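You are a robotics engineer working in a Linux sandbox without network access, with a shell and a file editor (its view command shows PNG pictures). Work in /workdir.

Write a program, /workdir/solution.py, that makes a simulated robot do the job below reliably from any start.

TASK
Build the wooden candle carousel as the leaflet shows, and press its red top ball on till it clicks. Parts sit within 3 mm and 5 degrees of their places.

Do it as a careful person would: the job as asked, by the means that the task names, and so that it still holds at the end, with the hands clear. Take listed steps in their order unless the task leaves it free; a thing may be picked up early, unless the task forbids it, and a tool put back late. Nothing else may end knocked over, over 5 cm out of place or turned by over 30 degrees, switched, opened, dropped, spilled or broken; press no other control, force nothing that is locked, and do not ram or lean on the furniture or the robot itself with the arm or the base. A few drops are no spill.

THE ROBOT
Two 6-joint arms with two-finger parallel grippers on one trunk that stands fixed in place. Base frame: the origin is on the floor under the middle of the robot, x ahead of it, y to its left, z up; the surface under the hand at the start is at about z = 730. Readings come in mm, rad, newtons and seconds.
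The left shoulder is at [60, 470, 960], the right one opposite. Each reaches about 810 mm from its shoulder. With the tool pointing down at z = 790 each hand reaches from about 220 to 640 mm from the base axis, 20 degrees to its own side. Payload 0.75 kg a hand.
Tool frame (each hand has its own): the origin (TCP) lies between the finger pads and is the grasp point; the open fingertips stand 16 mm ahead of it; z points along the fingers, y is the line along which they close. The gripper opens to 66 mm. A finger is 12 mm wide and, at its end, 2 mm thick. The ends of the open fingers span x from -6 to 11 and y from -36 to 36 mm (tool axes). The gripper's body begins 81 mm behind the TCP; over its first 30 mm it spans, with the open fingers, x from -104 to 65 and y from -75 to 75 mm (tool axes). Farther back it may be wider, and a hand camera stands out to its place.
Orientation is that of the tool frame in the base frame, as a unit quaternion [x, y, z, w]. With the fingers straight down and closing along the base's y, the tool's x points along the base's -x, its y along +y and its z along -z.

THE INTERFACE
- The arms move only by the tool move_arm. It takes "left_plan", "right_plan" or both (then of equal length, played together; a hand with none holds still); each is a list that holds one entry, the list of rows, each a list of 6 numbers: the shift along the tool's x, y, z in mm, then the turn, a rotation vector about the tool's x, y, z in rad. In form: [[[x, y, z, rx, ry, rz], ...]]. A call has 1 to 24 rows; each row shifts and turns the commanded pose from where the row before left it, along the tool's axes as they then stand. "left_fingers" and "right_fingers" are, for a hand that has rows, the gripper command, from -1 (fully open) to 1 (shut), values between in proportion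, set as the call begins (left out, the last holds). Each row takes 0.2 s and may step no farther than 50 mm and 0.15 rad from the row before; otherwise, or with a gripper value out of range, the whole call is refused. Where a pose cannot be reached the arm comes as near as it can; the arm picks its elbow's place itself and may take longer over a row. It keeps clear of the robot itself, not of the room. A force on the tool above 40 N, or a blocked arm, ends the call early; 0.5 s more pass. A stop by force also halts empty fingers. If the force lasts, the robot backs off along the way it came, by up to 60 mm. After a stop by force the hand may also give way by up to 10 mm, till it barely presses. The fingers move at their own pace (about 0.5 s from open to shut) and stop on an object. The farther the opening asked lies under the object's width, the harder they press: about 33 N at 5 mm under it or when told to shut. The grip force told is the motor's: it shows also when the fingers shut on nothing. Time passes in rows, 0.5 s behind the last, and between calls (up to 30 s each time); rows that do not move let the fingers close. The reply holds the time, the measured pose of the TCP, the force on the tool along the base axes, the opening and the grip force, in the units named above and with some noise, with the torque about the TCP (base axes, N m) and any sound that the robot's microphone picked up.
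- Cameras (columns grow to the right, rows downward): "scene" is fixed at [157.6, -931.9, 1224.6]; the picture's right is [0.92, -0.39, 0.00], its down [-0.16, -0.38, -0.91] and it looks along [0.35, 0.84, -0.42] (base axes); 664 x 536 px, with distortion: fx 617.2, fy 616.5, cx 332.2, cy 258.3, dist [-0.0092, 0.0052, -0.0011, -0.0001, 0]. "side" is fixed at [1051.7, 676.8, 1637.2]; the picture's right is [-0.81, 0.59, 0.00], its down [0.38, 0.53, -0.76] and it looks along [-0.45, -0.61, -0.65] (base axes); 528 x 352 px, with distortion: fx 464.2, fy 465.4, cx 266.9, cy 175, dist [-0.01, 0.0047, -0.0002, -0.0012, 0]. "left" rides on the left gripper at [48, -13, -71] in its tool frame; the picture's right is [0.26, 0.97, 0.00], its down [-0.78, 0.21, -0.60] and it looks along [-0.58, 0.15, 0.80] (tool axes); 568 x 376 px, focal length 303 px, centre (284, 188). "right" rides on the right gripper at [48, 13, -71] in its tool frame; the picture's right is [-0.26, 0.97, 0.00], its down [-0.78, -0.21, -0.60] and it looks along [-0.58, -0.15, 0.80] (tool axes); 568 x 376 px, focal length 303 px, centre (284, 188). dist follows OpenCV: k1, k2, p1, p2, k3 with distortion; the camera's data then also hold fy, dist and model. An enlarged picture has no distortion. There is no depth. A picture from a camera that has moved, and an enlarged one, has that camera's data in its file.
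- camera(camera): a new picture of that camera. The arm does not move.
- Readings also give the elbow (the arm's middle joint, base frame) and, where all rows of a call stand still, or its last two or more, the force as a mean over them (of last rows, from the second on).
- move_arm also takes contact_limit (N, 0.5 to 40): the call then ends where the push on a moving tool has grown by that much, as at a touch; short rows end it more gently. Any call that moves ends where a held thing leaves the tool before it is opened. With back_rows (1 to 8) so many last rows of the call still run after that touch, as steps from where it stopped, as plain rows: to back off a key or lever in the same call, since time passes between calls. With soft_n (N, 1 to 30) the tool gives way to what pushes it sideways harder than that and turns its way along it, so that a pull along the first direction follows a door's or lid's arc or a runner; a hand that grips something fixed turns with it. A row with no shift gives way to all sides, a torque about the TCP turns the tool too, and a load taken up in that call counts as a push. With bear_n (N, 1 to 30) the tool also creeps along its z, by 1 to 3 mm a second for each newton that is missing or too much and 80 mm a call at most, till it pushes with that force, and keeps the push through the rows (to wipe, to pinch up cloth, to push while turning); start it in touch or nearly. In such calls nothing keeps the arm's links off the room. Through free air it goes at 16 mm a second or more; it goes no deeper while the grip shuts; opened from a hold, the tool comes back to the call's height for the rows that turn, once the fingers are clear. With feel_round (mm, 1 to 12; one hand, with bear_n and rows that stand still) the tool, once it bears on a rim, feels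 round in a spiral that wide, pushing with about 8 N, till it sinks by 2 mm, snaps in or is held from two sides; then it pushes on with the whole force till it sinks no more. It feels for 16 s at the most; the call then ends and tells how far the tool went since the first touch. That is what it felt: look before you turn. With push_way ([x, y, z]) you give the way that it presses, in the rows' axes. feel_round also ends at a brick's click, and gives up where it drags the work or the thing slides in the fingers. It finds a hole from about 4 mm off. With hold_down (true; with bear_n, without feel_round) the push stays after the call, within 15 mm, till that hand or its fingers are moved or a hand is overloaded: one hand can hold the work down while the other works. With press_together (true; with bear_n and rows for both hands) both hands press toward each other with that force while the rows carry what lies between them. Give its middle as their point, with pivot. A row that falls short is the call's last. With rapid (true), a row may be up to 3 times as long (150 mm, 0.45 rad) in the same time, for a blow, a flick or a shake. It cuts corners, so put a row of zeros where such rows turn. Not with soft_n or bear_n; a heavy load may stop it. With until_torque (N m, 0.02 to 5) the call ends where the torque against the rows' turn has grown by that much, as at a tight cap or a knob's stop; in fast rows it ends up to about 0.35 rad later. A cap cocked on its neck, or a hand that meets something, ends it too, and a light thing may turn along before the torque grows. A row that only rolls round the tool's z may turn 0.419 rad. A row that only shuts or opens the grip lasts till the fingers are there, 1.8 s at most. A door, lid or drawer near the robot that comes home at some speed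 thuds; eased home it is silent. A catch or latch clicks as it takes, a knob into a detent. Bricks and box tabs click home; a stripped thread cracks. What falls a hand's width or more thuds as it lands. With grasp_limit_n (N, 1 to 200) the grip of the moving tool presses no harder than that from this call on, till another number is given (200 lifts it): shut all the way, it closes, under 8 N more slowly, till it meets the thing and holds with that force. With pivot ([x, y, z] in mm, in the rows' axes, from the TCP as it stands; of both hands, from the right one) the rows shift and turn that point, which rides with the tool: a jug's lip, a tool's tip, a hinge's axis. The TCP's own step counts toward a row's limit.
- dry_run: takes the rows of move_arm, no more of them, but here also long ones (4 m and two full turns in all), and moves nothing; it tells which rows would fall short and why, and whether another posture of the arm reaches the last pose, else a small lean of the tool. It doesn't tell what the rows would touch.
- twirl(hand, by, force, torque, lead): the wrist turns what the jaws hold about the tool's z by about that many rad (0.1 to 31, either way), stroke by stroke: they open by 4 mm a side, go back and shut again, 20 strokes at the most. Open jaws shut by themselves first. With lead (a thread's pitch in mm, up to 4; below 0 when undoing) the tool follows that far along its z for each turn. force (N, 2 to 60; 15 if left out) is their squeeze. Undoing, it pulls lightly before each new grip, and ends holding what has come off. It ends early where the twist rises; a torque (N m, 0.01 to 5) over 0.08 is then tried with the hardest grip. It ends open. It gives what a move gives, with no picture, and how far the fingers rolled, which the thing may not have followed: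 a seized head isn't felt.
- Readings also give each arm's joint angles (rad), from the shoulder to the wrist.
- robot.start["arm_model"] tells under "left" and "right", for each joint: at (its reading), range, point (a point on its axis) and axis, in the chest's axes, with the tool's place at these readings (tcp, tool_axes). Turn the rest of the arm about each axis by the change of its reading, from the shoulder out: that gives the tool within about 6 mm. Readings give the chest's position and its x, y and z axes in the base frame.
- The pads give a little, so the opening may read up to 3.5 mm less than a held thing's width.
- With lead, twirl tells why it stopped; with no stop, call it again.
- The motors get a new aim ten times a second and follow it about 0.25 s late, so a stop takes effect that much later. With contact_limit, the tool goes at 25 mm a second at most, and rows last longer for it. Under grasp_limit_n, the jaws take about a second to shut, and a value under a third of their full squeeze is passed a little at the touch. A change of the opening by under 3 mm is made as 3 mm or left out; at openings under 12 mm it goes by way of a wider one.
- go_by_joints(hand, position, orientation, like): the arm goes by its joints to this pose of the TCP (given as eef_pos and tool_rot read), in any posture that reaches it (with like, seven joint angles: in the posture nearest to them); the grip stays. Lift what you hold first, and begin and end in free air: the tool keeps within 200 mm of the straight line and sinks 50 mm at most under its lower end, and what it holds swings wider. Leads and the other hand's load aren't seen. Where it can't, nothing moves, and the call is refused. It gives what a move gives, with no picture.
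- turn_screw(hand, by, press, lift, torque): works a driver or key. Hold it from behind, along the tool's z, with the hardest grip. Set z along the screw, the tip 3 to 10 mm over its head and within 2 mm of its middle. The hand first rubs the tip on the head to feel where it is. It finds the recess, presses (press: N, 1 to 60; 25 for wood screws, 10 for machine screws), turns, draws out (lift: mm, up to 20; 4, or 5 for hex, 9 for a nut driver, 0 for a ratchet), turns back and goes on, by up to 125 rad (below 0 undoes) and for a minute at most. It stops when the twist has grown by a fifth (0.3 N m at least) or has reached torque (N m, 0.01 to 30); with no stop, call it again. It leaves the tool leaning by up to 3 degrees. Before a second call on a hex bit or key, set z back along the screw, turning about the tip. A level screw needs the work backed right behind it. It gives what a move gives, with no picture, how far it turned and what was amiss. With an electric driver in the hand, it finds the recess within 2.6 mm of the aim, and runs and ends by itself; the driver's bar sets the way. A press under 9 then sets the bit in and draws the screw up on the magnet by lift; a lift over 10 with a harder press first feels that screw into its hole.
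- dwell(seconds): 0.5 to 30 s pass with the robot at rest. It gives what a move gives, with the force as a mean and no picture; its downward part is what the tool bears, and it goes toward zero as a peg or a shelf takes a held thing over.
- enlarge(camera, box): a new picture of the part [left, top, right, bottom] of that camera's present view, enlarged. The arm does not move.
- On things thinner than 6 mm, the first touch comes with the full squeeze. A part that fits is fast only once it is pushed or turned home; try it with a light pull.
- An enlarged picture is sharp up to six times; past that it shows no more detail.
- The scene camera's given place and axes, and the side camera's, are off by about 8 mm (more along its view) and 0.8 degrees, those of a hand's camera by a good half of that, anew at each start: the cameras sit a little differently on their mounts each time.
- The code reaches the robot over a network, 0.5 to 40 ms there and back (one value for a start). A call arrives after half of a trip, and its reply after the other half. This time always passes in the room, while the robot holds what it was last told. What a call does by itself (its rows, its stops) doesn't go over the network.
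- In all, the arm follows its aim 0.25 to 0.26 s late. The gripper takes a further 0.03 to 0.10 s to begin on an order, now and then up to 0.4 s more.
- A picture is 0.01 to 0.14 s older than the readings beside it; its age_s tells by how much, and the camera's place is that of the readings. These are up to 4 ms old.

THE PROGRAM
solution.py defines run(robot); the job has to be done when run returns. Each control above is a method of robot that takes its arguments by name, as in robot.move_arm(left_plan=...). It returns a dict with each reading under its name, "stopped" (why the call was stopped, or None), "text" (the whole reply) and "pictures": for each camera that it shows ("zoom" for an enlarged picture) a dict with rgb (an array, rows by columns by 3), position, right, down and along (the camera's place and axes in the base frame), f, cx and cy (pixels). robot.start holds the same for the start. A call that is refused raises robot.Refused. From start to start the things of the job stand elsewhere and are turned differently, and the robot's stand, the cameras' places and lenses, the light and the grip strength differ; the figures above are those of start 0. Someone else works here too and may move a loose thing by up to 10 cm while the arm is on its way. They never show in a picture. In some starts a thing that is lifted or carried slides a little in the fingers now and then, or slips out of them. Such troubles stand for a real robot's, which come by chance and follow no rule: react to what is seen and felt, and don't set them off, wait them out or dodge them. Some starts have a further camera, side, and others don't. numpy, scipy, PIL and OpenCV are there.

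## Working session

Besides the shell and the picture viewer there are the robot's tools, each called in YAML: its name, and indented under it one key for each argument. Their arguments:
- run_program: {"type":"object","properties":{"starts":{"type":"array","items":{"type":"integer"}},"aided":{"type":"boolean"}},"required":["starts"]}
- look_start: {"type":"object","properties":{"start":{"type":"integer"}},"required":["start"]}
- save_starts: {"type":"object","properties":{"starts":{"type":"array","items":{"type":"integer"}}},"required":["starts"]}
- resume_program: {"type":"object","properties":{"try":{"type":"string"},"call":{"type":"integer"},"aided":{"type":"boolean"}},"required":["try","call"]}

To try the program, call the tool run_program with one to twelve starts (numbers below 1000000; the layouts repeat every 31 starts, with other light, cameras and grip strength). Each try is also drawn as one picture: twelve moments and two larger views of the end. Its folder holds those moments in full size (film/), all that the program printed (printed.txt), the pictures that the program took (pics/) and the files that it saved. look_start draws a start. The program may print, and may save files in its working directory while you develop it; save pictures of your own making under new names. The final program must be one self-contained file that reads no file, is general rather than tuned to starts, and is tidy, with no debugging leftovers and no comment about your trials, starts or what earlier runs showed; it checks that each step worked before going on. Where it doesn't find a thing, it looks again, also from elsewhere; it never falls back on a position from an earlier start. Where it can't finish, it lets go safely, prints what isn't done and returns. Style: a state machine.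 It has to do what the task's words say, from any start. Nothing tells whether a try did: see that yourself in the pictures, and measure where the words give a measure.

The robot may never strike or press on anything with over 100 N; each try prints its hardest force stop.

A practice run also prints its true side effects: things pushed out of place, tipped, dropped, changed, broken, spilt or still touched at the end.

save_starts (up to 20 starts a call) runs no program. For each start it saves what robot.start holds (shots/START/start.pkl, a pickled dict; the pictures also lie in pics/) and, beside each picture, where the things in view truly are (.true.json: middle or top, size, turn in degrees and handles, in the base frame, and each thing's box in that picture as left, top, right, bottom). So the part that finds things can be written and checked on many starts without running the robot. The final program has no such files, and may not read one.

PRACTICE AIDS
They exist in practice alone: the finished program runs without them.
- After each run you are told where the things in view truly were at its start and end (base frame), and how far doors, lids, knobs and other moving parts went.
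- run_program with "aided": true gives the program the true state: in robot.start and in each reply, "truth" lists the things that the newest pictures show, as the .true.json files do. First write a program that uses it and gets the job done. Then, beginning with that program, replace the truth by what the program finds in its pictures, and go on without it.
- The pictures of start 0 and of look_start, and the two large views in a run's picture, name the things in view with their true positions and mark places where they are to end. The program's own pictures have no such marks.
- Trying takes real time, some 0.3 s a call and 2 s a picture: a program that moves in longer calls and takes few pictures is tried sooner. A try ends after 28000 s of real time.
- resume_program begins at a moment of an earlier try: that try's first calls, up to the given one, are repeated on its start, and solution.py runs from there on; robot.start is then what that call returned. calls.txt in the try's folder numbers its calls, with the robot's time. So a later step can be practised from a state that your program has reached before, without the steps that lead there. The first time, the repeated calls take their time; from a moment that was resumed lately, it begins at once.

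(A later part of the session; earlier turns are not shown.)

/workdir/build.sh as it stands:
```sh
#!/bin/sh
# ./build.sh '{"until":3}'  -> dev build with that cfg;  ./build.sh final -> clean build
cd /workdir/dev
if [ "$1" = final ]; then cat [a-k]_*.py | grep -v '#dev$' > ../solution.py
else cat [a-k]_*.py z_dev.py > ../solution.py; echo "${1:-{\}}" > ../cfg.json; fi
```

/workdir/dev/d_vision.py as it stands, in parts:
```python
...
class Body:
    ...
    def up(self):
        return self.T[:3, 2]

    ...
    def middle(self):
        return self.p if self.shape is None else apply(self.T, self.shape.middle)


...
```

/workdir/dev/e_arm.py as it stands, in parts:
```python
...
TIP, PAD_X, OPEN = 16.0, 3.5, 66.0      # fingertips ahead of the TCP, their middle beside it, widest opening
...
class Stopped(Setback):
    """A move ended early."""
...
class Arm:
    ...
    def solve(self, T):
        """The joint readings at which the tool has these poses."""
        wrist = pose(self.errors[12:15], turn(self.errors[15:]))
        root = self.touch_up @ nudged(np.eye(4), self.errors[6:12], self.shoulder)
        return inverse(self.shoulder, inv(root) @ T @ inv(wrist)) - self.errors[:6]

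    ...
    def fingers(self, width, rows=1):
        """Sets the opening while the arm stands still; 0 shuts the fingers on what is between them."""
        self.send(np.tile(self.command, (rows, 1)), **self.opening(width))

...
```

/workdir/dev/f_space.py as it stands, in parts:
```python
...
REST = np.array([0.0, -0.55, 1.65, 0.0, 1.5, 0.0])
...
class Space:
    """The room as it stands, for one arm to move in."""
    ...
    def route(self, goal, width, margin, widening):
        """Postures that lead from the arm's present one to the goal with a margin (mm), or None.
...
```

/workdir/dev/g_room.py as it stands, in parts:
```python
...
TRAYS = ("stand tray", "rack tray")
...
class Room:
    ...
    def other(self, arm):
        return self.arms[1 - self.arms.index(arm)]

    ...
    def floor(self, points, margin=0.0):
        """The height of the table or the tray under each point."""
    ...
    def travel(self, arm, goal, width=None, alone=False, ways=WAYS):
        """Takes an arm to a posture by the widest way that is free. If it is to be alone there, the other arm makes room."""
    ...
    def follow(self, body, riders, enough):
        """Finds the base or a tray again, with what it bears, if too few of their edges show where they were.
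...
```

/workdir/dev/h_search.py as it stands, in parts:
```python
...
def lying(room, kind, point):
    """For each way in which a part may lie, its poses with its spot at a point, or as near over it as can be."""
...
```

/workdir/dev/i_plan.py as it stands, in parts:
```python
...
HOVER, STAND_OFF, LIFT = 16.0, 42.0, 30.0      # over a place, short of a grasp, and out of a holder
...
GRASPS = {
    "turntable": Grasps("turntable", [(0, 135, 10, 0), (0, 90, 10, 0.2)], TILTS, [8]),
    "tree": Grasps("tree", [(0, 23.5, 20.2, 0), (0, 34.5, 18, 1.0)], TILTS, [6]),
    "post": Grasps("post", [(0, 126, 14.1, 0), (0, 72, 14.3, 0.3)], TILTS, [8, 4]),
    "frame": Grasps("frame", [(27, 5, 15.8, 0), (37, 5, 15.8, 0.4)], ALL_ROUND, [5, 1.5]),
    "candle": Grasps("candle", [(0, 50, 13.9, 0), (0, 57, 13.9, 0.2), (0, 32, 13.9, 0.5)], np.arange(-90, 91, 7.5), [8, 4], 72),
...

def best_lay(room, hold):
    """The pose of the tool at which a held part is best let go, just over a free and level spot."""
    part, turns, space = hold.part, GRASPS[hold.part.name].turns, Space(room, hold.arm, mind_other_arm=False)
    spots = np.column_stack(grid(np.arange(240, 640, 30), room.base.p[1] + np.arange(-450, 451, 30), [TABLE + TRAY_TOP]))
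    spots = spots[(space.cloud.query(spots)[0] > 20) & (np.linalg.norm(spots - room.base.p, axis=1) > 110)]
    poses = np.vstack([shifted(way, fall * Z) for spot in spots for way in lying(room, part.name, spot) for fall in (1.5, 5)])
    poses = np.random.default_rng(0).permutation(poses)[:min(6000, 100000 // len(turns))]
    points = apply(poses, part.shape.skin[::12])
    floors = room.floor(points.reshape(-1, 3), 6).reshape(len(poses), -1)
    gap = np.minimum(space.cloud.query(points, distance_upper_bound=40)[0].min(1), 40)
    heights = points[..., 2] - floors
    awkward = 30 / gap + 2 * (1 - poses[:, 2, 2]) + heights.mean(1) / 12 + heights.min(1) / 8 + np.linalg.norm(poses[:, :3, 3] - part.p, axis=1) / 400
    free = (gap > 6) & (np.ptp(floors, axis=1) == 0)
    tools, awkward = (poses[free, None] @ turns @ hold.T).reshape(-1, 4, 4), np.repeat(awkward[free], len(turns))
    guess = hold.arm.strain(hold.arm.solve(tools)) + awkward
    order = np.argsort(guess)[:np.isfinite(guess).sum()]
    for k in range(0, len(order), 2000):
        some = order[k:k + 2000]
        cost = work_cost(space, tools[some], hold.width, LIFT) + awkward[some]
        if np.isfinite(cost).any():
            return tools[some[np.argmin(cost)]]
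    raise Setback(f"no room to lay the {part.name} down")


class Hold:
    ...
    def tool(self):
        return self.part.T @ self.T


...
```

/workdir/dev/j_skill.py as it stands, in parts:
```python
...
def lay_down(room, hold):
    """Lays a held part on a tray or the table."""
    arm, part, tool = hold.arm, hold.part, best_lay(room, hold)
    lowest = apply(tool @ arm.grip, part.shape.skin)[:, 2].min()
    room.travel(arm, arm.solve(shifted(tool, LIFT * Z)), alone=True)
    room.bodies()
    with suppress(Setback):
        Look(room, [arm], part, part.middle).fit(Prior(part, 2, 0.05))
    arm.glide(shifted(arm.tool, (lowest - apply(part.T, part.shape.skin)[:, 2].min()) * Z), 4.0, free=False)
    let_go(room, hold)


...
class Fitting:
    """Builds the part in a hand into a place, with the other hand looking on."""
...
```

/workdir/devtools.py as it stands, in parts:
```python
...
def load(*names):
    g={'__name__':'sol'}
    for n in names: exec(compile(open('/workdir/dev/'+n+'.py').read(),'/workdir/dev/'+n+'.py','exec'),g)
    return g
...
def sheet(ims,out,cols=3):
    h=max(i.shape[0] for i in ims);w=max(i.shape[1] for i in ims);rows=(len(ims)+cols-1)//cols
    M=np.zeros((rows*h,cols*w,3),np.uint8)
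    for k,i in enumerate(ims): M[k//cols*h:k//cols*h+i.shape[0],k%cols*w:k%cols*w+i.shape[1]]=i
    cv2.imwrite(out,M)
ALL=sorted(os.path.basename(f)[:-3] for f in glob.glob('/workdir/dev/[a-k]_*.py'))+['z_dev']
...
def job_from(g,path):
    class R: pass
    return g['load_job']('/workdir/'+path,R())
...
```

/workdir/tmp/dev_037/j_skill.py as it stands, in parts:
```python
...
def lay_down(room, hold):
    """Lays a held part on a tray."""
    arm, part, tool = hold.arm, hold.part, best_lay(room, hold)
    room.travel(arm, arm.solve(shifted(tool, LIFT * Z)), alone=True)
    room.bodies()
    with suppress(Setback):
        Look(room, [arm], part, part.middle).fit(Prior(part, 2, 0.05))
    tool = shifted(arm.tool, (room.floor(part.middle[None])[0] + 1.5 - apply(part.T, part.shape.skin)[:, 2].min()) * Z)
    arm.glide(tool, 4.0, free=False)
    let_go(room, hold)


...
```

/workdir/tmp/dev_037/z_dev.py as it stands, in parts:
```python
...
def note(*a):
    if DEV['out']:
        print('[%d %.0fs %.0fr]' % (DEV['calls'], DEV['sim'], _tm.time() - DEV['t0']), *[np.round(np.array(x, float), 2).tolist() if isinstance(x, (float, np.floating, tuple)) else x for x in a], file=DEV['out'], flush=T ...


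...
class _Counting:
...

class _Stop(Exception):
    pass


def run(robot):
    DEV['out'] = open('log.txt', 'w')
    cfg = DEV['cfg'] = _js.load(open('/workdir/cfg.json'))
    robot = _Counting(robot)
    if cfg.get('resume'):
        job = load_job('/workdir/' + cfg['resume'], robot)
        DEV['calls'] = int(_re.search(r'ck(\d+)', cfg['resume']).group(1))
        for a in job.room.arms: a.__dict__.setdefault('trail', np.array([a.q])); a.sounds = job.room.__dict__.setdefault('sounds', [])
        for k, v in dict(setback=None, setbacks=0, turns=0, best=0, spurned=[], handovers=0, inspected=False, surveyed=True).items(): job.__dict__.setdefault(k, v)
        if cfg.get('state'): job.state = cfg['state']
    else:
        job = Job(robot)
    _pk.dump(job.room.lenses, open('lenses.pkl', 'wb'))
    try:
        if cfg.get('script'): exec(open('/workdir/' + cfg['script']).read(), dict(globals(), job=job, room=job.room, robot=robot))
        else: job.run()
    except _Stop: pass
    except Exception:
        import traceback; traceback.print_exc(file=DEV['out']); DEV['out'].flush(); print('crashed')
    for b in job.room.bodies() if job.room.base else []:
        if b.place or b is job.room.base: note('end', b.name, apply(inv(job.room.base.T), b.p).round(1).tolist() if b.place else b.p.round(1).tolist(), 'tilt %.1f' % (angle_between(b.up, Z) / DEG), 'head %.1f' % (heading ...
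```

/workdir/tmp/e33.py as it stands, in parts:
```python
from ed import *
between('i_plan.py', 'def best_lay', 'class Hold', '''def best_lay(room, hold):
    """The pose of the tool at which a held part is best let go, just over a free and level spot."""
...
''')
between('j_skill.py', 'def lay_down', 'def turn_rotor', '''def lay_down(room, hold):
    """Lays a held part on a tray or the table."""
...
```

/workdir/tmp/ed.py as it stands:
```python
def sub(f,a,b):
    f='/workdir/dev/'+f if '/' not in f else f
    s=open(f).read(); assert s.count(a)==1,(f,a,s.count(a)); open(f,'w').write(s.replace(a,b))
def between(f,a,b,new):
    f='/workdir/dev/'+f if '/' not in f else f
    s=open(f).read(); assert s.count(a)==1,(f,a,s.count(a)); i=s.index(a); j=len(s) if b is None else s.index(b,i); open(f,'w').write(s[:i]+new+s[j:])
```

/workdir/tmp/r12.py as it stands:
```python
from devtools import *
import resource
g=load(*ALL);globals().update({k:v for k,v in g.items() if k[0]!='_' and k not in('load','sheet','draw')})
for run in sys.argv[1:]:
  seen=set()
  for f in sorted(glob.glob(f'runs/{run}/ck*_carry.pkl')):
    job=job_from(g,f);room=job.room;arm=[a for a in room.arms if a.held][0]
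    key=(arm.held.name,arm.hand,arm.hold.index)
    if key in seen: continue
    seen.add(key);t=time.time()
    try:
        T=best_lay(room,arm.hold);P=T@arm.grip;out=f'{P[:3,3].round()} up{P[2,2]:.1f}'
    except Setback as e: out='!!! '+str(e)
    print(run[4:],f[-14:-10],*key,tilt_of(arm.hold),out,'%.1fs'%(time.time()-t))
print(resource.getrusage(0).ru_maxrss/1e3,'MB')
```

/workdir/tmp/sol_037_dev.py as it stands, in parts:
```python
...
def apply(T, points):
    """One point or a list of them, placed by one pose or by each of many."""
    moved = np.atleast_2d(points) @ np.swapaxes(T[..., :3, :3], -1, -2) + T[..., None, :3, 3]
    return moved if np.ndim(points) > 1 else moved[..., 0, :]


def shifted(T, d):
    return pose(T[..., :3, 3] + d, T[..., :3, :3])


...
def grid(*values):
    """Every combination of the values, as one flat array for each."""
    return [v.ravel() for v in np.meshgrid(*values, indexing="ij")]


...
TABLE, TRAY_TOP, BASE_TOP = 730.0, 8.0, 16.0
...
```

View /workdir/runs/039_start4/film.png

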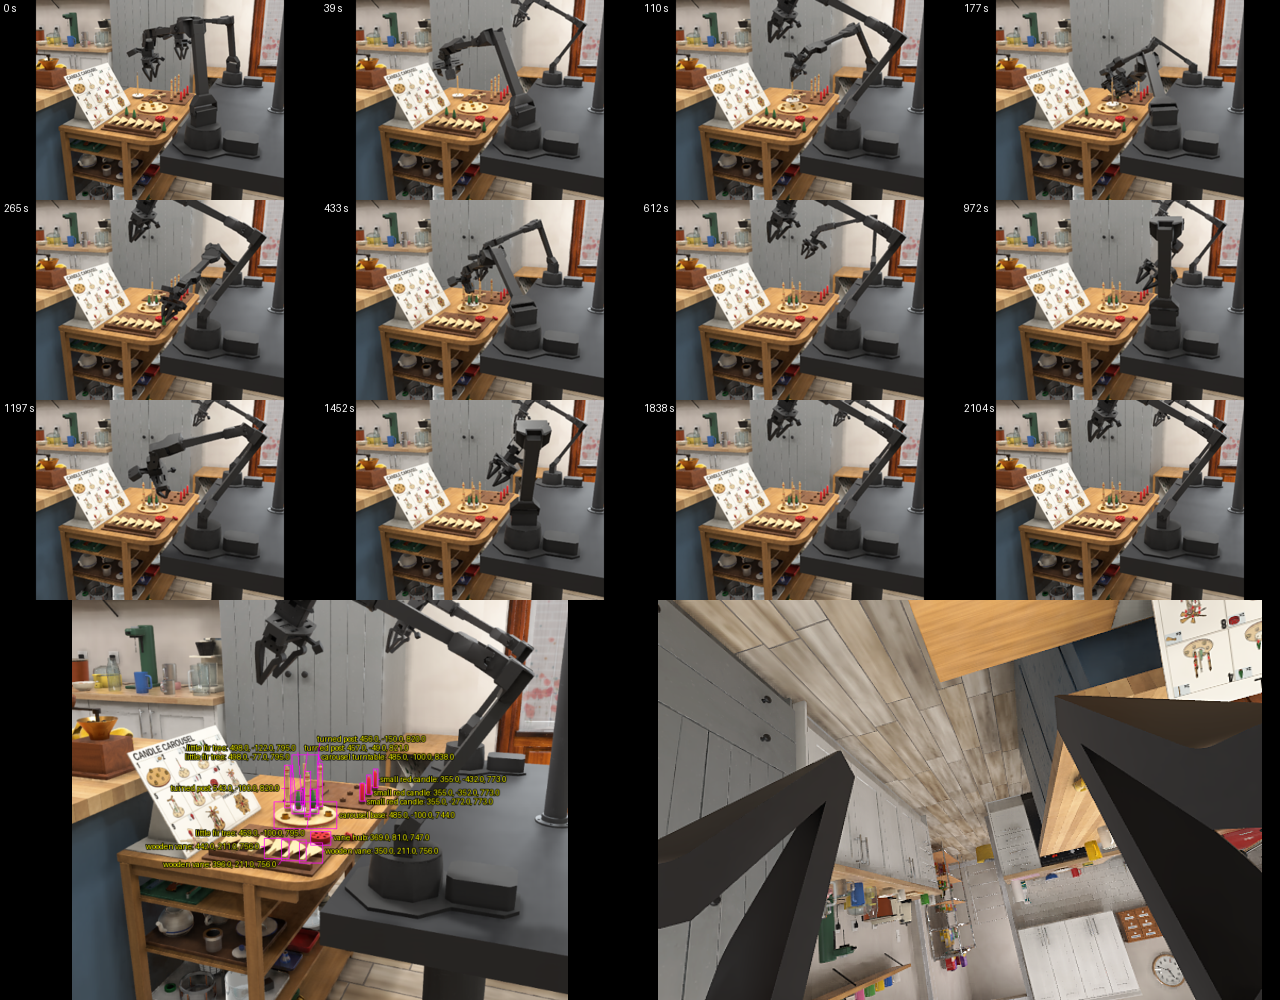

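```bash
cd /workdir/tmp && cat > e34.py <<'E'
from ed import *
between('i_plan.py', 'def best_lay', '    tools, awkward = (poses', '''def best_lay(room, hold):
    """The pose of the tool at which a held part is best let go, just over a free spot of a tray and far from the table's edges."""
    part, turns, space = hold.part, GRASPS[hold.part.name].turns, Space(room, hold.arm, mind_other_arm=False)
    inside = np.column_stack(grid(np.arange(-110, 111, 20), np.arange(-90, 91, 20), [0]))
    spots = np.vstack([apply(room.furniture[tray].T, inside) for tray in TRAYS])
    poses = np.vstack([shifted(way, fall * Z) for spot in spots for way in lying(room, part.name, spot) for fall in (1.5, 5)])
    poses = np.random.default_rng(0).permutation(poses)[:min(6000, 100000 // len(turns))]
    points = apply(poses, part.shape.skin[::6])
    gap = np.minimum(space.cloud.query(points, distance_upper_bound=40)[0].min(1), 40)
    heights, outward = points[..., 2] - TABLE - TRAY_TOP, np.linalg.norm(poses[:, :3, 3] - room.base.p, axis=1)
    awkward = 30 / gap + 2 * (1 - poses[:, 2, 2]) + heights.mean(1) / 12 + heights.min(1) / 8 + outward / 150
    free = gap > 5
''')
sub('j_skill.py', "Lays a held part on a tray or the table.", "Lays a held part on a tray.")
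E
python3 e34.py && cd .. && sed -i "s/out=f'{P\[:3,3\].round()} up{P\[2,2\]:.1f}'/out=f'{(P[:3,3]-room.base.p).round()} up{P[2,2]:.1f}'/" tmp/r12.py && (./py tmp/r12.py 038_start10 038_start6 > tmp/o1.txt & ./py tmp/r12.py 037_start45 038_start16 > tmp/o2.txt; wait; cat tmp/o1.txt tmp/o2.txt | grep "frame\|MB\|!!!\|turnt\|post\|hub"; cat tmp/o1.txt tmp/o2.txt | wc -l)
```

```text
start10 0077 turntable right 55 -15 [  22. -340.   14.] up0.9 2.8s
start10 0327 post right 20 46 [ -17. -271.   17.] up0.0 2.9s
start10 0390 post right 12 -14 [ -61. -104.   13.] up0.3 1.7s
start10 0439 post right 18 30 [ -62. -104.   13.] up0.3 2.6s
start10 0491 frame right 21 -30 [ -24. -283.   13.] up1.0 1.3s
start10 0752 hub right 86 -30 [-135.  161.    9.] up1.0 0.9s
start6 0078 turntable right 54 -16 [  15. -338.   14.] up0.9 3.3s
start6 0344 post right 20 45 [ -66. -101.   13.] up0.3 3.0s
start6 0405 post right 12 -15 [ -66. -102.   13.] up0.3 1.9s
start6 0471 post right 18 29 [ -66. -102.   13.] up0.3 2.8s
start6 0538 frame right 21 -30 [ -10. -341.   13.] up1.0 1.4s
start6 0791 hub right 90 -15 [-129.  164.    9.] up1.0 1.0s
269.54 MB
start45 0077 turntable right 41 -30 [  18. -340.   14.] up0.9 2.7s
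start45 0321 post right 22 60 [ -20. -271.   17.] up0.0 2.9s
start45 0374 post right 12 -15 [ -63. -104.   13.] up0.3 1.5s
start45 0428 post right 20 45 [ -63. -103.   13.] up0.3 3.2s
start45 0488 frame right 21 -30 [  -7. -342.   13.] up1.0 1.4s
start45 0761 hub left 86 -30 [-113.  161.    9.] up1.0 2.0s
start16 0079 turntable right 55 -15 [-56. 165.  14.] up0.9 3.8s
start16 0295 post right 18 30 [ -5. 201.  13.] up0.3 2.8s
start16 0349 post right 12 -15 [ -63. -106.   13.] up0.3 2.2s
start16 0468 frame right 21 -30 [-57. 158.  13.] up1.0 1.4s
start16 0739 hub left 82 -30 [-37. 158.  13.] up1.0 2.4s
278.364 MB
65
```

```bash
cd /workdir/tmp && cat > e35.py <<'E'
from ed import *
between('i_plan.py', '    heights, outward =', '    free = gap > 5', '''    heights = points[..., 2] - TABLE - TRAY_TOP
    overhang = (room.floor(points.reshape(-1, 3), -15) != TABLE + TRAY_TOP).reshape(heights.shape).mean(1)
    awkward = 30 / gap + 2 * (1 - poses[:, 2, 2]) + heights.mean(1) / 12 + heights.min(1) / 8 + 8 * overhang
    awkward += np.linalg.norm(points.mean(1) - room.base.p, axis=1) / 300
''')
sub('i_plan.py', "just over a free spot of a tray and far from the table's edges.", "just over a free spot well within a tray.")
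E
python3 e35.py && cd .. && (./py tmp/r12.py 038_start10 > tmp/o1.txt & ./py tmp/r12.py 037_start45 > tmp/o2.txt; wait; cat tmp/o1.txt; grep '!!!' tmp/o2.txt); ./build.sh '{"until":8,"states":16,"resume":"runs/038_start4/ck0522_recover.pkl","state":"put_aside"}'
```

```text
start10 0077 turntable right 55 -15 [  20. -318.   14.] up0.9 3.3s
start10 0135 tree left 10 45 [-74. 221.  13.] up1.0 2.8s
start10 0187 tree left 4 -45 [ 46. 203.   9.] up1.0 3.9s
start10 0327 post right 20 46 [ -14. -196.   13.] up0.3 2.8s
start10 0390 post right 12 -14 [ -14. -196.   13.] up0.3 1.7s
start10 0439 post right 18 30 [ -14. -196.   13.] up0.3 2.2s
start10 0491 frame right 21 -30 [ -24. -283.   13.] up1.0 1.4s
start10 0575 candle left 59 -59 [-14. 222.   9.] up1.0 4.1s
start10 0651 candle right 34 38 [ -25. -223.    9.] up1.0 2.7s
start10 0694 candle right 32 30 [ -26. -223.    9.] up1.0 2.7s
start10 0752 hub right 86 -30 [-115.  162.    9.] up1.0 1.0s
start10 0805 vane left 120 -45 [-81. 221.  27.] up1.0 1.1s
start10 0959 vane left 36 -44 [-147.  179.   23.] up1.0 1.3s
start10 1054 vane left 119 -30 [-147.  179.   23.] up1.0 1.5s
start10 1121 vane left 133 37 [-27. 223.  23.] up1.0 1.2s
start10 1202 vane left 38 -46 [-146.  179.   23.] up1.0 1.3s
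start10 1295 ball left 12 -45 [-34. 164.  10.] up1.0 2.5s
278.772 MB
```

resume_program:
  try: "038_start4"
  call: 522

```text
start 4: the program ran to its end; ended at 718 s after 148 calls; force stops 0; side effects: none; picture: runs/040_start4/film.png
truly, at the start (base frame, mm): carousel base middle [485.0, -100.0, 744.0], turned -90.0 degrees; carousel turntable middle [672.0, -293.0, 820.0], turned 62.0 degrees; little fir tree middle [510.0, 107.0, 767.0], turned -90.0 degrees; turned post middle [420.0, -272.0, 811.0], turned -90.0 degrees; small red candle middle [355.0, -272.0, 773.0], turned -90.0 degrees; little fir tree middle [304.0, 201.0, 759.0], turned -35.0 degrees; turned post middle [420.0, -352.0, 811.0], turned -90.0 degrees; small red candle middle [355.0, -352.0, 773.0], turned -90.0 degrees; little fir tree middle [570.0, 80.0, 767.0], turned -90.0 degrees; turned post middle [420.0, -432.0, 811.0], turned -90.0 degrees; small red candle middle [355.0, -432.0, 773.0], turned -90.0 degrees; three-armed top frame middle [542.0, -300.0, 751.0], turned -90.0 degrees; vane hub middle [370.0, 80.0, 747.0], turned -90.0 degrees; wooden vane middle [350.0, 210.0, 756.0], turned -90.0 degrees; wooden vane middle [396.0, 210.0, 756.0], turned -90.0 degrees; wooden vane middle [442.0, 210.0, 756.0], turned -90.0 degrees
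truly, at the end (base frame, mm): carousel base middle [485.0, -100.0, 744.0], turned -90.0 degrees; carousel turntable middle [485.0, -100.0, 838.0], turned 30.0 degrees; little fir tree middle [459.0, -100.0, 795.0], turned -136.0 degrees; turned post middle [456.0, -49.0, 820.0], turned 105.0 degrees; small red candle middle [355.0, -272.0, 773.0], turned -90.0 degrees; little fir tree middle [498.0, -122.0, 795.0], turned 2.0 degrees; turned post middle [456.0, -150.0, 820.0], turned -120.0 degrees; small red candle middle [355.0, -352.0, 773.0], turned -90.0 degrees; little fir tree middle [498.0, -77.0, 795.0], turned -167.0 degrees; turned post middle [543.0, -100.0, 820.0], turned -121.0 degrees; small red candle middle [355.0, -432.0, 773.0], turned -90.0 degrees; three-armed top frame middle [477.0, -113.0, 888.0], turned 150.0 degrees; vane hub middle [369.0, 81.0, 747.0], turned -90.0 degrees; wooden vane middle [350.0, 211.0, 756.0], turned -90.0 degrees; wooden vane middle [396.0, 211.0, 756.0], turned -90.0 degrees; wooden vane middle [442.0, 211.0, 756.0], turned -90.0 degrees
```

```bash
cd /workdir && V='review\|locate\| step \|end ' ./lg 040_start4 0 44 | cut -c1-140
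```

```text
522 ===== put_aside
527 look frame 0.93 si0.95/997 ri0.91/698 ri0.91/909 low 0.73/2366 stand tray sd [0.42 0.37 0.25]
530 SETBACK the frame had to be laid down
530 ===== recover
531 ===== search
535 follow base 0.85 [0.0 0.0 -0.0 0.0 0.0 0.0]
537 follow stand tray 0.87 [-0.0 0.0 0.0 0.0 -0.0 -0.0]
539 follow rack tray 0.93 [0.0 -0.0 -0.0 0.0 0.0 0.0]
576 missing []
576 ===== choose
576 plan frame 3.18 right 0 0.0
576 ===== fetch
581 look frame 0.92 sc0.95/919 si0.90/711 ri0.86/974 ri0.95/1499 low 0.77/4689 stand tray sd [0.35 0.32 0.14]
584 at grasp [-0.1 0.8 0.2 0.5 0.5 -0.1]
585 width 14.7 of 15.8
589 look frame 0.90 sc0.87/1096 ri0.91/807 ri0.92/931 low 0.78/2573 stand tray sd [0.39 0.42 0.2]
590 ===== carry
590 carry 0.5 0.5 None
590 ===== fit
597 look frame 0.86 si0.71/588 ri0.87/800 ri0.84/1065 le0.93/982 le0.89/1707 low 0.60/1054 leaflet sd [0.31 0.3 0.21]
597   seen [-0.1 -1.1 -0.0 0.0 -0.5 0.1] 1.14 64.88 host tilt 0.0
609 look frame 0.90 si0.83/590 ri0.88/797 ri0.89/933 le0.88/919 le0.93/2306 low 0.59/988 leaflet sd [0.29 0.29 0.19]
609   seen [0.6 -1.9 -0.0 -0.4 -0.0 0.1] 2.06 48.23 host tilt 0.0
618 look frame 0.89 si0.78/587 ri0.90/799 ri0.88/948 le0.90/945 le0.90/2335 low 0.59/994 leaflet sd [0.3 0.29 0.19]
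618   seen [-0.7 -0.7 0.0 -0.0 0.3 -0.3] 1.24 47.78 host tilt 0.0
628 look frame 0.89 si0.80/584 ri0.87/802 ri0.91/1043 le0.91/926 le0.91/2317 low 0.60/1009 leaflet sd [0.29 0.28 0.19]
628   seen [-0.0 0.6 0.0 0.4 0.1 0.1] 0.66 42.2 host tilt 0.0
639 look frame 0.91 sc0.94/997 si0.92/579 ri0.89/782 ri0.90/966 le0.90/877 le0.91/2177 low 0.60/970 leaflet sd [0.25 0.27 0.14]
639   seen [-0.2 0.1 0.0 0.6 -0.1 -0.3] 0.54 22.74 host tilt 0.0
646 look frame 0.90 sc0.95/1212 si0.86/593 ri0.90/775 ri0.90/882 le0.90/866 le0.89/2129 low 0.63/870 leaflet sd [0.25 0.27 0.13]
646   seen [-0.3 0.7 0.0 0.9 -0.2 -0.3] 1.06 15.06 host tilt 0.0
655 look frame 0.89 sc0.95/1232 si0.88/594 ri0.89/771 ri0.85/754 le0.86/825 le0.89/2077 low 0.66/818 leaflet sd [0.25 0.27 0.14]
655   seen [-0.5 -0.3 0.0 0.1 0.3 -0.2] 0.71 4.02 host tilt 0.0
662 look frame 0.90 sc0.94/1234 si0.84/586 ri0.89/779 ri0.91/714 le0.86/798 le0.92/2061 low 0.66/822 leaflet sd [0.25 0.28 0.14]
662   seen [-0.4 -0.1 0.0 0.3 0.3 -0.2] 0.54 0.77 host tilt 0.0
670 look frame 0.91 sc0.95/1342 si0.92/964 le0.88/954 le0.92/2268 ri0.89/827 ri0.88/1360 low 0.59/1126 leaflet sd [0.23 0.25 0.11]
670 built [0.3 -0.3 0.2 0.0 -0.1 -0.2] True
670 ===== choose
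```

```bash
cd /workdir && python3 - <<'E'
import sys; sys.path.insert(0,'tmp')
from ed import *
sub('z_dev.py', "    robot = _Counting(robot)\n", '''    cfg.update(cfg.get('by', {}).get(_os.getcwd().split('start')[-1], {}))
    if cfg.get('drop'): _dropping(cfg['drop'])
    robot = _Counting(robot)
''')
sub('z_dev.py', "class _Stop(Exception):", '''def _dropping(shares):
    real = Fitting.arrive
    def arrive(self):
        if shares.get(self.part.name):
            share, arm, room = shares[self.part.name].pop(0), self.arm, self.room
            room.travel(room.other(arm), REST)
            arm.touch_up = np.eye(4)
            path = Space(room, arm).route(arm.solve(self.tool(self.place.depth + HOVER)), arm.width, 6, 0.05)
            if path is not None:
                arm.follow(path[:max(int(len(path) * share), 1)], 32.0)
                note('EV DROP', self.part.name, (apply(arm.tool @ arm.grip, self.part.shape.middle) - room.base.p).round().tolist())
                arm.fingers(min(arm.width + 20, OPEN), 3); arm.fingers(0, 4)
                raise Stopped('practice drop', arm)
        real(self)
    Fitting.arrive = arrive


class _Stop(Exception):''')
E
ls runs/038_start10/ck00* runs/038_start6/ck06* runs/038_start6/ck05*; ./build.sh '{"states":110,"by":{"10":{"until":8,"resume":"runs/038_start10/ck0062_choose.pkl","drop":{"turntable":[0.3],"tree":[0.5,0.2],"post":[0.3,0.6],"frame":[0.4]}},"6":{"resume":"runs/038_start6/ck0613_choose.pkl","drop":{"candle":[0.3,0.7],"hub":[0.4],"vane":[0.3,0.6,0.15],"ball":[0.15]}}}}'
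```

```text
runs/038_start10/ck0000_survey.pkl
runs/038_start10/ck0021_search.pkl
runs/038_start10/ck0062_choose.pkl
runs/038_start10/ck0062_fetch.pkl
runs/038_start10/ck0077_carry.pkl
runs/038_start10/ck0077_fit.pkl
runs/038_start6/ck0524_choose.pkl
runs/038_start6/ck0524_fetch.pkl
runs/038_start6/ck0538_carry.pkl
runs/038_start6/ck0538_fit.pkl
runs/038_start6/ck0613_choose.pkl
runs/038_start6/ck0613_fetch.pkl
runs/038_start6/ck0625_carry.pkl
runs/038_start6/ck0625_fit.pkl
runs/038_start6/ck0656_choose.pkl
runs/038_start6/ck0656_fetch.pkl
runs/038_start6/ck0675_carry.pkl
runs/038_start6/ck0675_fit.pkl
```

resume_program:
  try: "038_start10"
  call: 62

```text
start 10: the program ran to its end; ended at 1242 s after 886 calls; force stops 0; side effects: none; picture: runs/041_start10/film.png
truly, at the start (base frame, mm): carousel base middle [485.0, -50.0, 744.0], turned -90.0 degrees; carousel turntable middle [555.0, -377.0, 829.0], turned -90.0 degrees; little fir tree middle [510.0, 157.0, 767.0], turned -90.0 degrees; turned post middle [420.0, -222.0, 811.0], turned -90.0 degrees; small red candle middle [355.0, -222.0, 773.0], turned -90.0 degrees; little fir tree middle [316.0, 148.0, 767.0], turned 17.0 degrees; turned post middle [420.0, -302.0, 811.0], turned -90.0 degrees; small red candle middle [355.0, -302.0, 773.0], turned -90.0 degrees; little fir tree middle [570.0, 130.0, 767.0], turned -90.0 degrees; turned post middle [420.0, -382.0, 811.0], turned -90.0 degrees; small red candle middle [355.0, -382.0, 773.0], turned -90.0 degrees; three-armed top frame middle [542.0, -250.0, 751.0], turned -90.0 degrees; vane hub middle [370.0, 130.0, 747.0], turned -90.0 degrees; wooden vane middle [350.0, 260.0, 756.0], turned -90.0 degrees; wooden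 vane middle [396.0, 260.0, 756.0], turned -90.0 degrees; wooden vane middle [442.0, 260.0, 756.0], turned -90.0 degrees
truly, at the end (base frame, mm): carousel base middle [485.0, -50.0, 744.0], turned -90.0 degrees; carousel turntable middle [485.0, -50.0, 838.0], turned 148.0 degrees; little fir tree middle [497.0, -73.0, 795.0], turned 57.0 degrees; turned post middle [543.0, -50.0, 821.0], turned -136.0 degrees; small red candle middle [355.0, -222.0, 773.0], turned -90.0 degrees; little fir tree middle [459.0, -49.0, 795.0], turned -6.0 degrees; turned post middle [456.0, -100.0, 820.0], turned 108.0 degrees; small red candle middle [355.0, -302.0, 773.0], turned -90.0 degrees; little fir tree middle [499.0, -28.0, 795.0], turned 120.0 degrees; turned post middle [456.0, 1.0, 820.0], turned -134.0 degrees; small red candle middle [355.0, -382.0, 773.0], turned -90.0 degrees; three-armed top frame middle [500.0, -50.0, 888.0], turned -90.0 degrees; vane hub middle [370.0, 130.0, 747.0], turned -90.0 degrees; wooden vane middle [350.0, 260.0, 756.0], turned -90.0 degrees; wooden vane middle [396.0, 260.0, 756.0], turned -90.0 degrees; wooden vane middle [442.0, 260.0, 756.0], turned -90.0 degrees
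```

resume_program:
  try: "038_start6"
  call: 613

```text
start 6: the program ran to its end; ended at 3078 s after 1305 calls; force stops 0; side effects: none; picture: runs/042_start6/film.png
truly, at the start (base frame, mm): carousel base middle [435.0, -50.0, 744.0], turned -90.0 degrees; carousel turntable middle [506.0, -374.0, 829.0], turned -89.0 degrees; little fir tree middle [277.0, 136.0, 767.0], turned -73.0 degrees; turned post middle [369.0, -220.0, 811.0], turned -89.0 degrees; small red candle middle [304.0, -221.0, 773.0], turned -89.0 degrees; little fir tree middle [460.0, 102.0, 767.0], turned -90.0 degrees; turned post middle [370.0, -300.0, 811.0], turned -89.0 degrees; small red candle middle [305.0, -301.0, 773.0], turned -89.0 degrees; little fir tree middle [520.0, 130.0, 767.0], turned -90.0 degrees; turned post middle [371.0, -380.0, 811.0], turned -89.0 degrees; small red candle middle [306.0, -381.0, 773.0], turned -89.0 degrees; three-armed top frame middle [491.0, -247.0, 751.0], turned -89.0 degrees; vane hub middle [279.0, 66.0, 746.0], turned 152.0 degrees; wooden vane middle [300.0, 260.0, 756.0], turned -90.0 degrees; wooden vane middle [346.0, 260.0, 756.0], turned -90.0 degrees; wooden vane middle [392.0, 260.0, 756.0], turned -90.0 degrees
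truly, at the end (base frame, mm): carousel base middle [436.0, -51.0, 744.0], turned -90.0 degrees; carousel turntable middle [436.0, -50.0, 838.0], turned 30.0 degrees; little fir tree middle [449.0, -73.0, 795.0], turned -48.0 degrees; turned post middle [408.0, 0.0, 820.0], turned 90.0 degrees; small red candle middle [362.0, -50.0, 781.0], turned 163.0 degrees; little fir tree middle [410.0, -51.0, 795.0], turned -107.0 degrees; turned post middle [407.0, -101.0, 820.0], turned -121.0 degrees; small red candle middle [474.0, 14.0, 781.0], turned -35.0 degrees; little fir tree middle [449.0, -28.0, 795.0], turned 121.0 degrees; turned post middle [494.0, -51.0, 820.0], turned -106.0 degrees; small red candle middle [474.0, -116.0, 781.0], turned -141.0 degrees; three-armed top frame middle [451.0, -50.0, 888.0], turned -90.0 degrees; vane hub middle [436.0, -50.0, 911.0], turned 145.0 degrees; wooden vane middle [441.0, 14.0, 917.0], turned 85.0 degrees; wooden vane middle [490.0, -87.0, 921.0], turned -35.0 degrees; wooden vane middle [391.0, 210.0, 749.0], turned -114.0 degrees
Stopped, as no way to take the vane. Not built in: vane, vane, vane, ball
```

```bash
cd /workdir; for r in 041_start10 042_start6; do grep -h "EV \|SETBACK\|plan \|built\|missing \['\|Error\|said" runs/$r/log.txt | sed -E 's/^\[([0-9]+) [0-9]+s [0-9]+r\]/\1/; s/, / /g; s/np.float64//g' | grep -v "practice drop" | cut -c1-110 | head -90; done
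```

```text
62 plan turntable 0.2 right -15 0.0
78 EV DROP turntable [80.0 -242.0 130.0]
124 plan turntable 0.25 right -30 0.0
189 built [-0.3 -0.1 0.2 -0.1 0.1 0.1] True
189 plan tree 1.14 left 45 0.0
205 EV DROP tree [-97.0 122.0 96.0]
253 plan tree 1.37 left 30 0.0
270 EV DROP tree [11.0 166.0 87.0]
317 plan tree 1.46 left 30 0.0
368 built [-0.3 0.0 0.1 0.0 -0.1 0.5] True
368 plan tree 1.69 left -45 0.0
422 built [0.1 0.0 0.1 0.0 -0.1 -3.5] True
422 plan tree 13.05 right -75 -120.0
439 EV turned -120.0 [(3.9858490916181215)]
439 plan tree 10.28 right -75 0.0
492 built [-0.3 0.1 0.1 -0.1 0.0 2.1] True
492 plan post 0.62 right 45 0.0
508 EV DROP post [-18.0 -267.0 118.0]
554 plan post 0.62 right 45 0.0
571 EV DROP post [40.0 -112.0 168.0]
572 said right ['heard: thud']
618 plan post 0.63 right 45 0.0
680 built [0.2 0.2 0.3 -0.4 -0.1 0.2] True
680 plan post 4.27 right -90 0.0
736 built [0.2 -0.3 0.1 -0.0 -0.1 -0.2] True
736 plan post 5.46 right 90 0.0
789 built [0.0 0.2 0.2 -0.2 -0.0 0.1] True
789 plan frame 2.45 right -15 0.0
804 EV DROP frame [-18.0 -176.0 187.0]
805 said right ['heard: thud']
850 plan frame 1.89 right -15 0.0
948 built [0.4 0.6 0.3 -0.1 -0.0 -0.0] True
613 plan candle 0.61 right 30 0.0
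627 EV DROP candle [-36.0 -216.0 175.0]
628 said right ['heard: thud']
673 plan candle 0.61 right 30 0.0
689 EV DROP candle [-98.0 -148.0 107.0]
735 plan candle 0.77 right 30 0.0
776 built [-0.0 0.4 -0.3 0.0 0.1 0.4] True
776 plan candle 1.28 left -52 0.0
836 built [0.3 -0.2 0.0 -0.0 -0.2 0.1] True
836 plan candle 2.7 right -60 0.0
889 built [-0.1 -0.1 -0.1 0.1 0.0 -0.0] True
889 plan hub 1.32 left -30 0.0
904 EV DROP hub [-90.0 50.0 160.0]
905 said left ['heard: thud']
950 plan hub 1.86 right 15 0.0
966 said right ['stopped in row 6 (right hand): the held thing left the tool; the commanded pose is now the me
966 SETBACK the right arm stopped: stopped in row 6 (right hand): the held thing left the tool; the commanded 
1009 plan hub 1.3 right -15 0.0
1025 said right ['stopped in row 1 (right hand): the held thing left the tool; the commanded pose is now the m
1025 SETBACK the right arm stopped: stopped in row 1 (right hand): the held thing left the tool; the commanded
1072 plan hub 1.52 left -30 0.0
1140 built [-0.2 0.2 0.2 0.1 0.0 -0.9] True
1140 plan vane 1.82 left -45 0.0
1155 EV DROP vane [14.0 227.0 116.0]
1200 plan vane 1.85 left -45 0.0
1216 EV DROP vane [22.0 132.0 199.0]
1217 said left ['heard: thud']
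1263 missing ['vane']
1296 plan vane 1.89 left -45 0.0
1310 EV DROP vane [-48.0 285.0 81.0]
1358 plan vane 1.95 left -30 0.0
1425 built [0.0 0.0 0.8 0.6 3.9 0.0] True
1425 plan vane 1.94 left -38 0.0
1500 built [0.2 0.1 1.1 1.9 3.6 -0.0] True
1500 plan vane 1.96 left 38 0.0
1575 built [0.0 0.4 0.9 0.2 3.5 -0.0] True
1575 plan vane 2.18 right -15 0.0
1579 SETBACK the vane is no longer where it was
1623 missing ['vane']
1653 plan vane inf None None 0.0
1653 SETBACK no way to take the vane
1697 plan vane inf None None 0.0
1697 SETBACK no way to take the vane
1740 plan vane inf None None 0.0
1740 SETBACK no way to take the vane
1785 plan vane inf None None 0.0
1785 SETBACK no way to take the vane
1831 plan vane inf None None 0.0
1831 SETBACK no way to take the vane
1874 plan vane inf None None 0.0
1874 SETBACK no way to take the vane
1916 plan vane inf None None 0.0
1916 SETBACK no way to take the vane
```

```bash
cd /workdir && V='review\|locate\|follow' ./lg 042_start6 950 32 | cut -c1-150; cat > tmp/s21.py <<'E'
from devtools import *
g=load(*ALL);globals().update({k:v for k,v in g.items() if k[0]!='_' and k not in('load','sheet','draw')})
for f in ['runs/042_start6/ck1575_fetch.pkl','runs/042_start6/ck1653_choose.pkl','runs/042_start6/ck1916_choose.pkl']:
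  job=job_from(g,f);room=job.room
  for p in room.parts:
    if not p.place: print(f[-16:],p.name,p.p.round(),p.middle.round(),'x',p.T[:3,0].round(2),'up',p.up.round(2))
E
./py tmp/s21.py; ls runs/042_start6/look09[56]* runs/042_start6/look10[12]* runs/042_start6/look157*
```

```text
950 missing []
950 ===== choose
950 plan hub 1.86 right 15 0.0
950 ===== fetch
956 look hub 0.87 sc0.78/1580 si0.74/344 ri0.89/940 ri0.96/1745 low 0.79/507 turntable sd [0.25 0.28 0.09]
959 at grasp [-0.2 0.1 -0.6 -0.3 -0.1 0.0]
960 width 52.9 of 54.0
964 look hub 0.93 sc0.84/1011 ri0.96/1230 ri0.96/1660 low 0.89/273 post sd [0.3 0.39 0.13]
965 ===== carry
965 carry 0.35 0.35 None
965 ===== fit
966 said right ['stopped in row 6 (right hand): the held thing left the tool; the commanded pose is now the measured one']
966 SETBACK the right arm stopped: stopped in row 6 (right hand): the held thing left the tool; the commanded pose is now the measured one
966 ===== recover
968 ===== search
1009 missing []
1009 ===== choose
1009 plan hub 1.3 right -15 0.0
1009 ===== fetch
1014 look hub 0.69 sc0.73/1272 si0.80/313 ri0.42/917 ri0.80/1622 low 0.82/582 tree sd [0.25 0.28 0.1]
1019 at grasp [0.5 0.2 -0.8 -0.0 0.1 0.1]
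1020 width 52.3 of 54.0
1023 look hub 0.75 ri0.74/1142 ri0.76/1529 low 0.68/173 tree sd [0.57 0.4 0.23]
1024 ===== carry
1024 carry 0.46 0.46 None
1024 ===== fit
1025 said right ['stopped in row 1 (right hand): the held thing left the tool; the commanded pose is now the measured one']
1025 SETBACK the right arm stopped: stopped in row 1 (right hand): the held thing left the tool; the commanded pose is now the measured one
1025 ===== recover
1027 ===== search
1072 missing []
1072 ===== choose
ck1575_fetch.pkl ball [388. 124. 738.] [388. 124. 754.] x [ 1. -0. -0.] up [0. 0. 1.]
ck1575_fetch.pkl vane [396. 191. 744.] [403. 145. 750.] x [ 0.1  -0.99  0.11] up [0.99 0.11 0.11]
ck1575_fetch.pkl vane [ 572. -378.  731.] [ 574. -331.  735.] x [0.05 1.   0.05] up [ 0.06 -0.06  1.  ]
ck1575_fetch.pkl vane [ 572. -384.  748.] [ 574. -338.  739.] x [ 0.03  0.97 -0.24] up [-0.04  0.24  0.97]
k1653_choose.pkl ball [388. 122. 738.] [388. 122. 754.] x [ 1. -0. -0.] up [0. 0. 1.]
k1653_choose.pkl vane [396. 189. 745.] [402. 143. 750.] x [ 0.1  -0.99  0.11] up [0.99 0.11 0.13]
k1653_choose.pkl vane [ 570. -385.  729.] [ 572. -338.  728.] x [ 0.03  1.   -0.04] up [0.18 0.04 0.98]
k1653_choose.pkl vane [ 570. -246.  729.] [ 569. -292.  736.] x [-0.06 -0.99  0.13] up [ 0.95 -0.01  0.31]
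k1916_choose.pkl ball [388. 122. 738.] [388. 122. 754.] x [ 1. -0. -0.] up [ 0. -0.  1.]
k1916_choose.pkl vane [396. 189. 745.] [402. 143. 750.] x [ 0.1  -0.99  0.11] up [0.99 0.11 0.12]
k1916_choose.pkl vane [ 570. -386.  723.] [ 572. -340.  723.] x [ 0.02  1.   -0.04] up [0.3  0.03 0.95]
k1916_choose.pkl vane [ 569. -251.  733.] [ 572. -298.  732.] x [ 0.03 -1.   -0.03] up [0.98 0.03 0.21]
runs/042_start6/look0956.jpg
runs/042_start6/look0964.jpg
runs/042_start6/look1014.jpg
runs/042_start6/look1023.jpg
runs/042_start6/look1575.jpg
runs/042_start6/look1579.jpg
```

```bash
cd /workdir && cat > tmp/s22.py <<'E'
from devtools import *
import json
run='042_start6'
calls=[(int(l.split()[0])) for l in open(f'runs/{run}/calls.txt') if 'enlarge' in l]
pics=sorted(int(os.path.basename(f).split('_')[0]) for f in glob.glob(f'runs/{run}/pics/*_zoom.png'))
print(len(calls),len(pics),pics[:3],pics[-3:])
m=dict(zip(calls[::-1],pics[::-1]))
sel=[m[c] for c in calls if 1590<=c<=1623]
print(sel)
ims=[cv2.resize(cv2.imread(f'runs/{run}/pics/{n:03d}_zoom.png'),(568,376)) for n in sel[:6]+sel[6::2][:6]]
sheet(ims,'tmp/m.jpg',3)
E
./py tmp/s22.py
```

```text
1149 773 [657, 660, 661] [1982, 1984, 1985]
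[1656, 1657, 1658, 1659, 1660, 1662, 1663, 1666, 1667, 1670, 1671, 1673, 1674, 1677, 1678, 1680, 1681, 1683, 1684, 1687, 1688]
```

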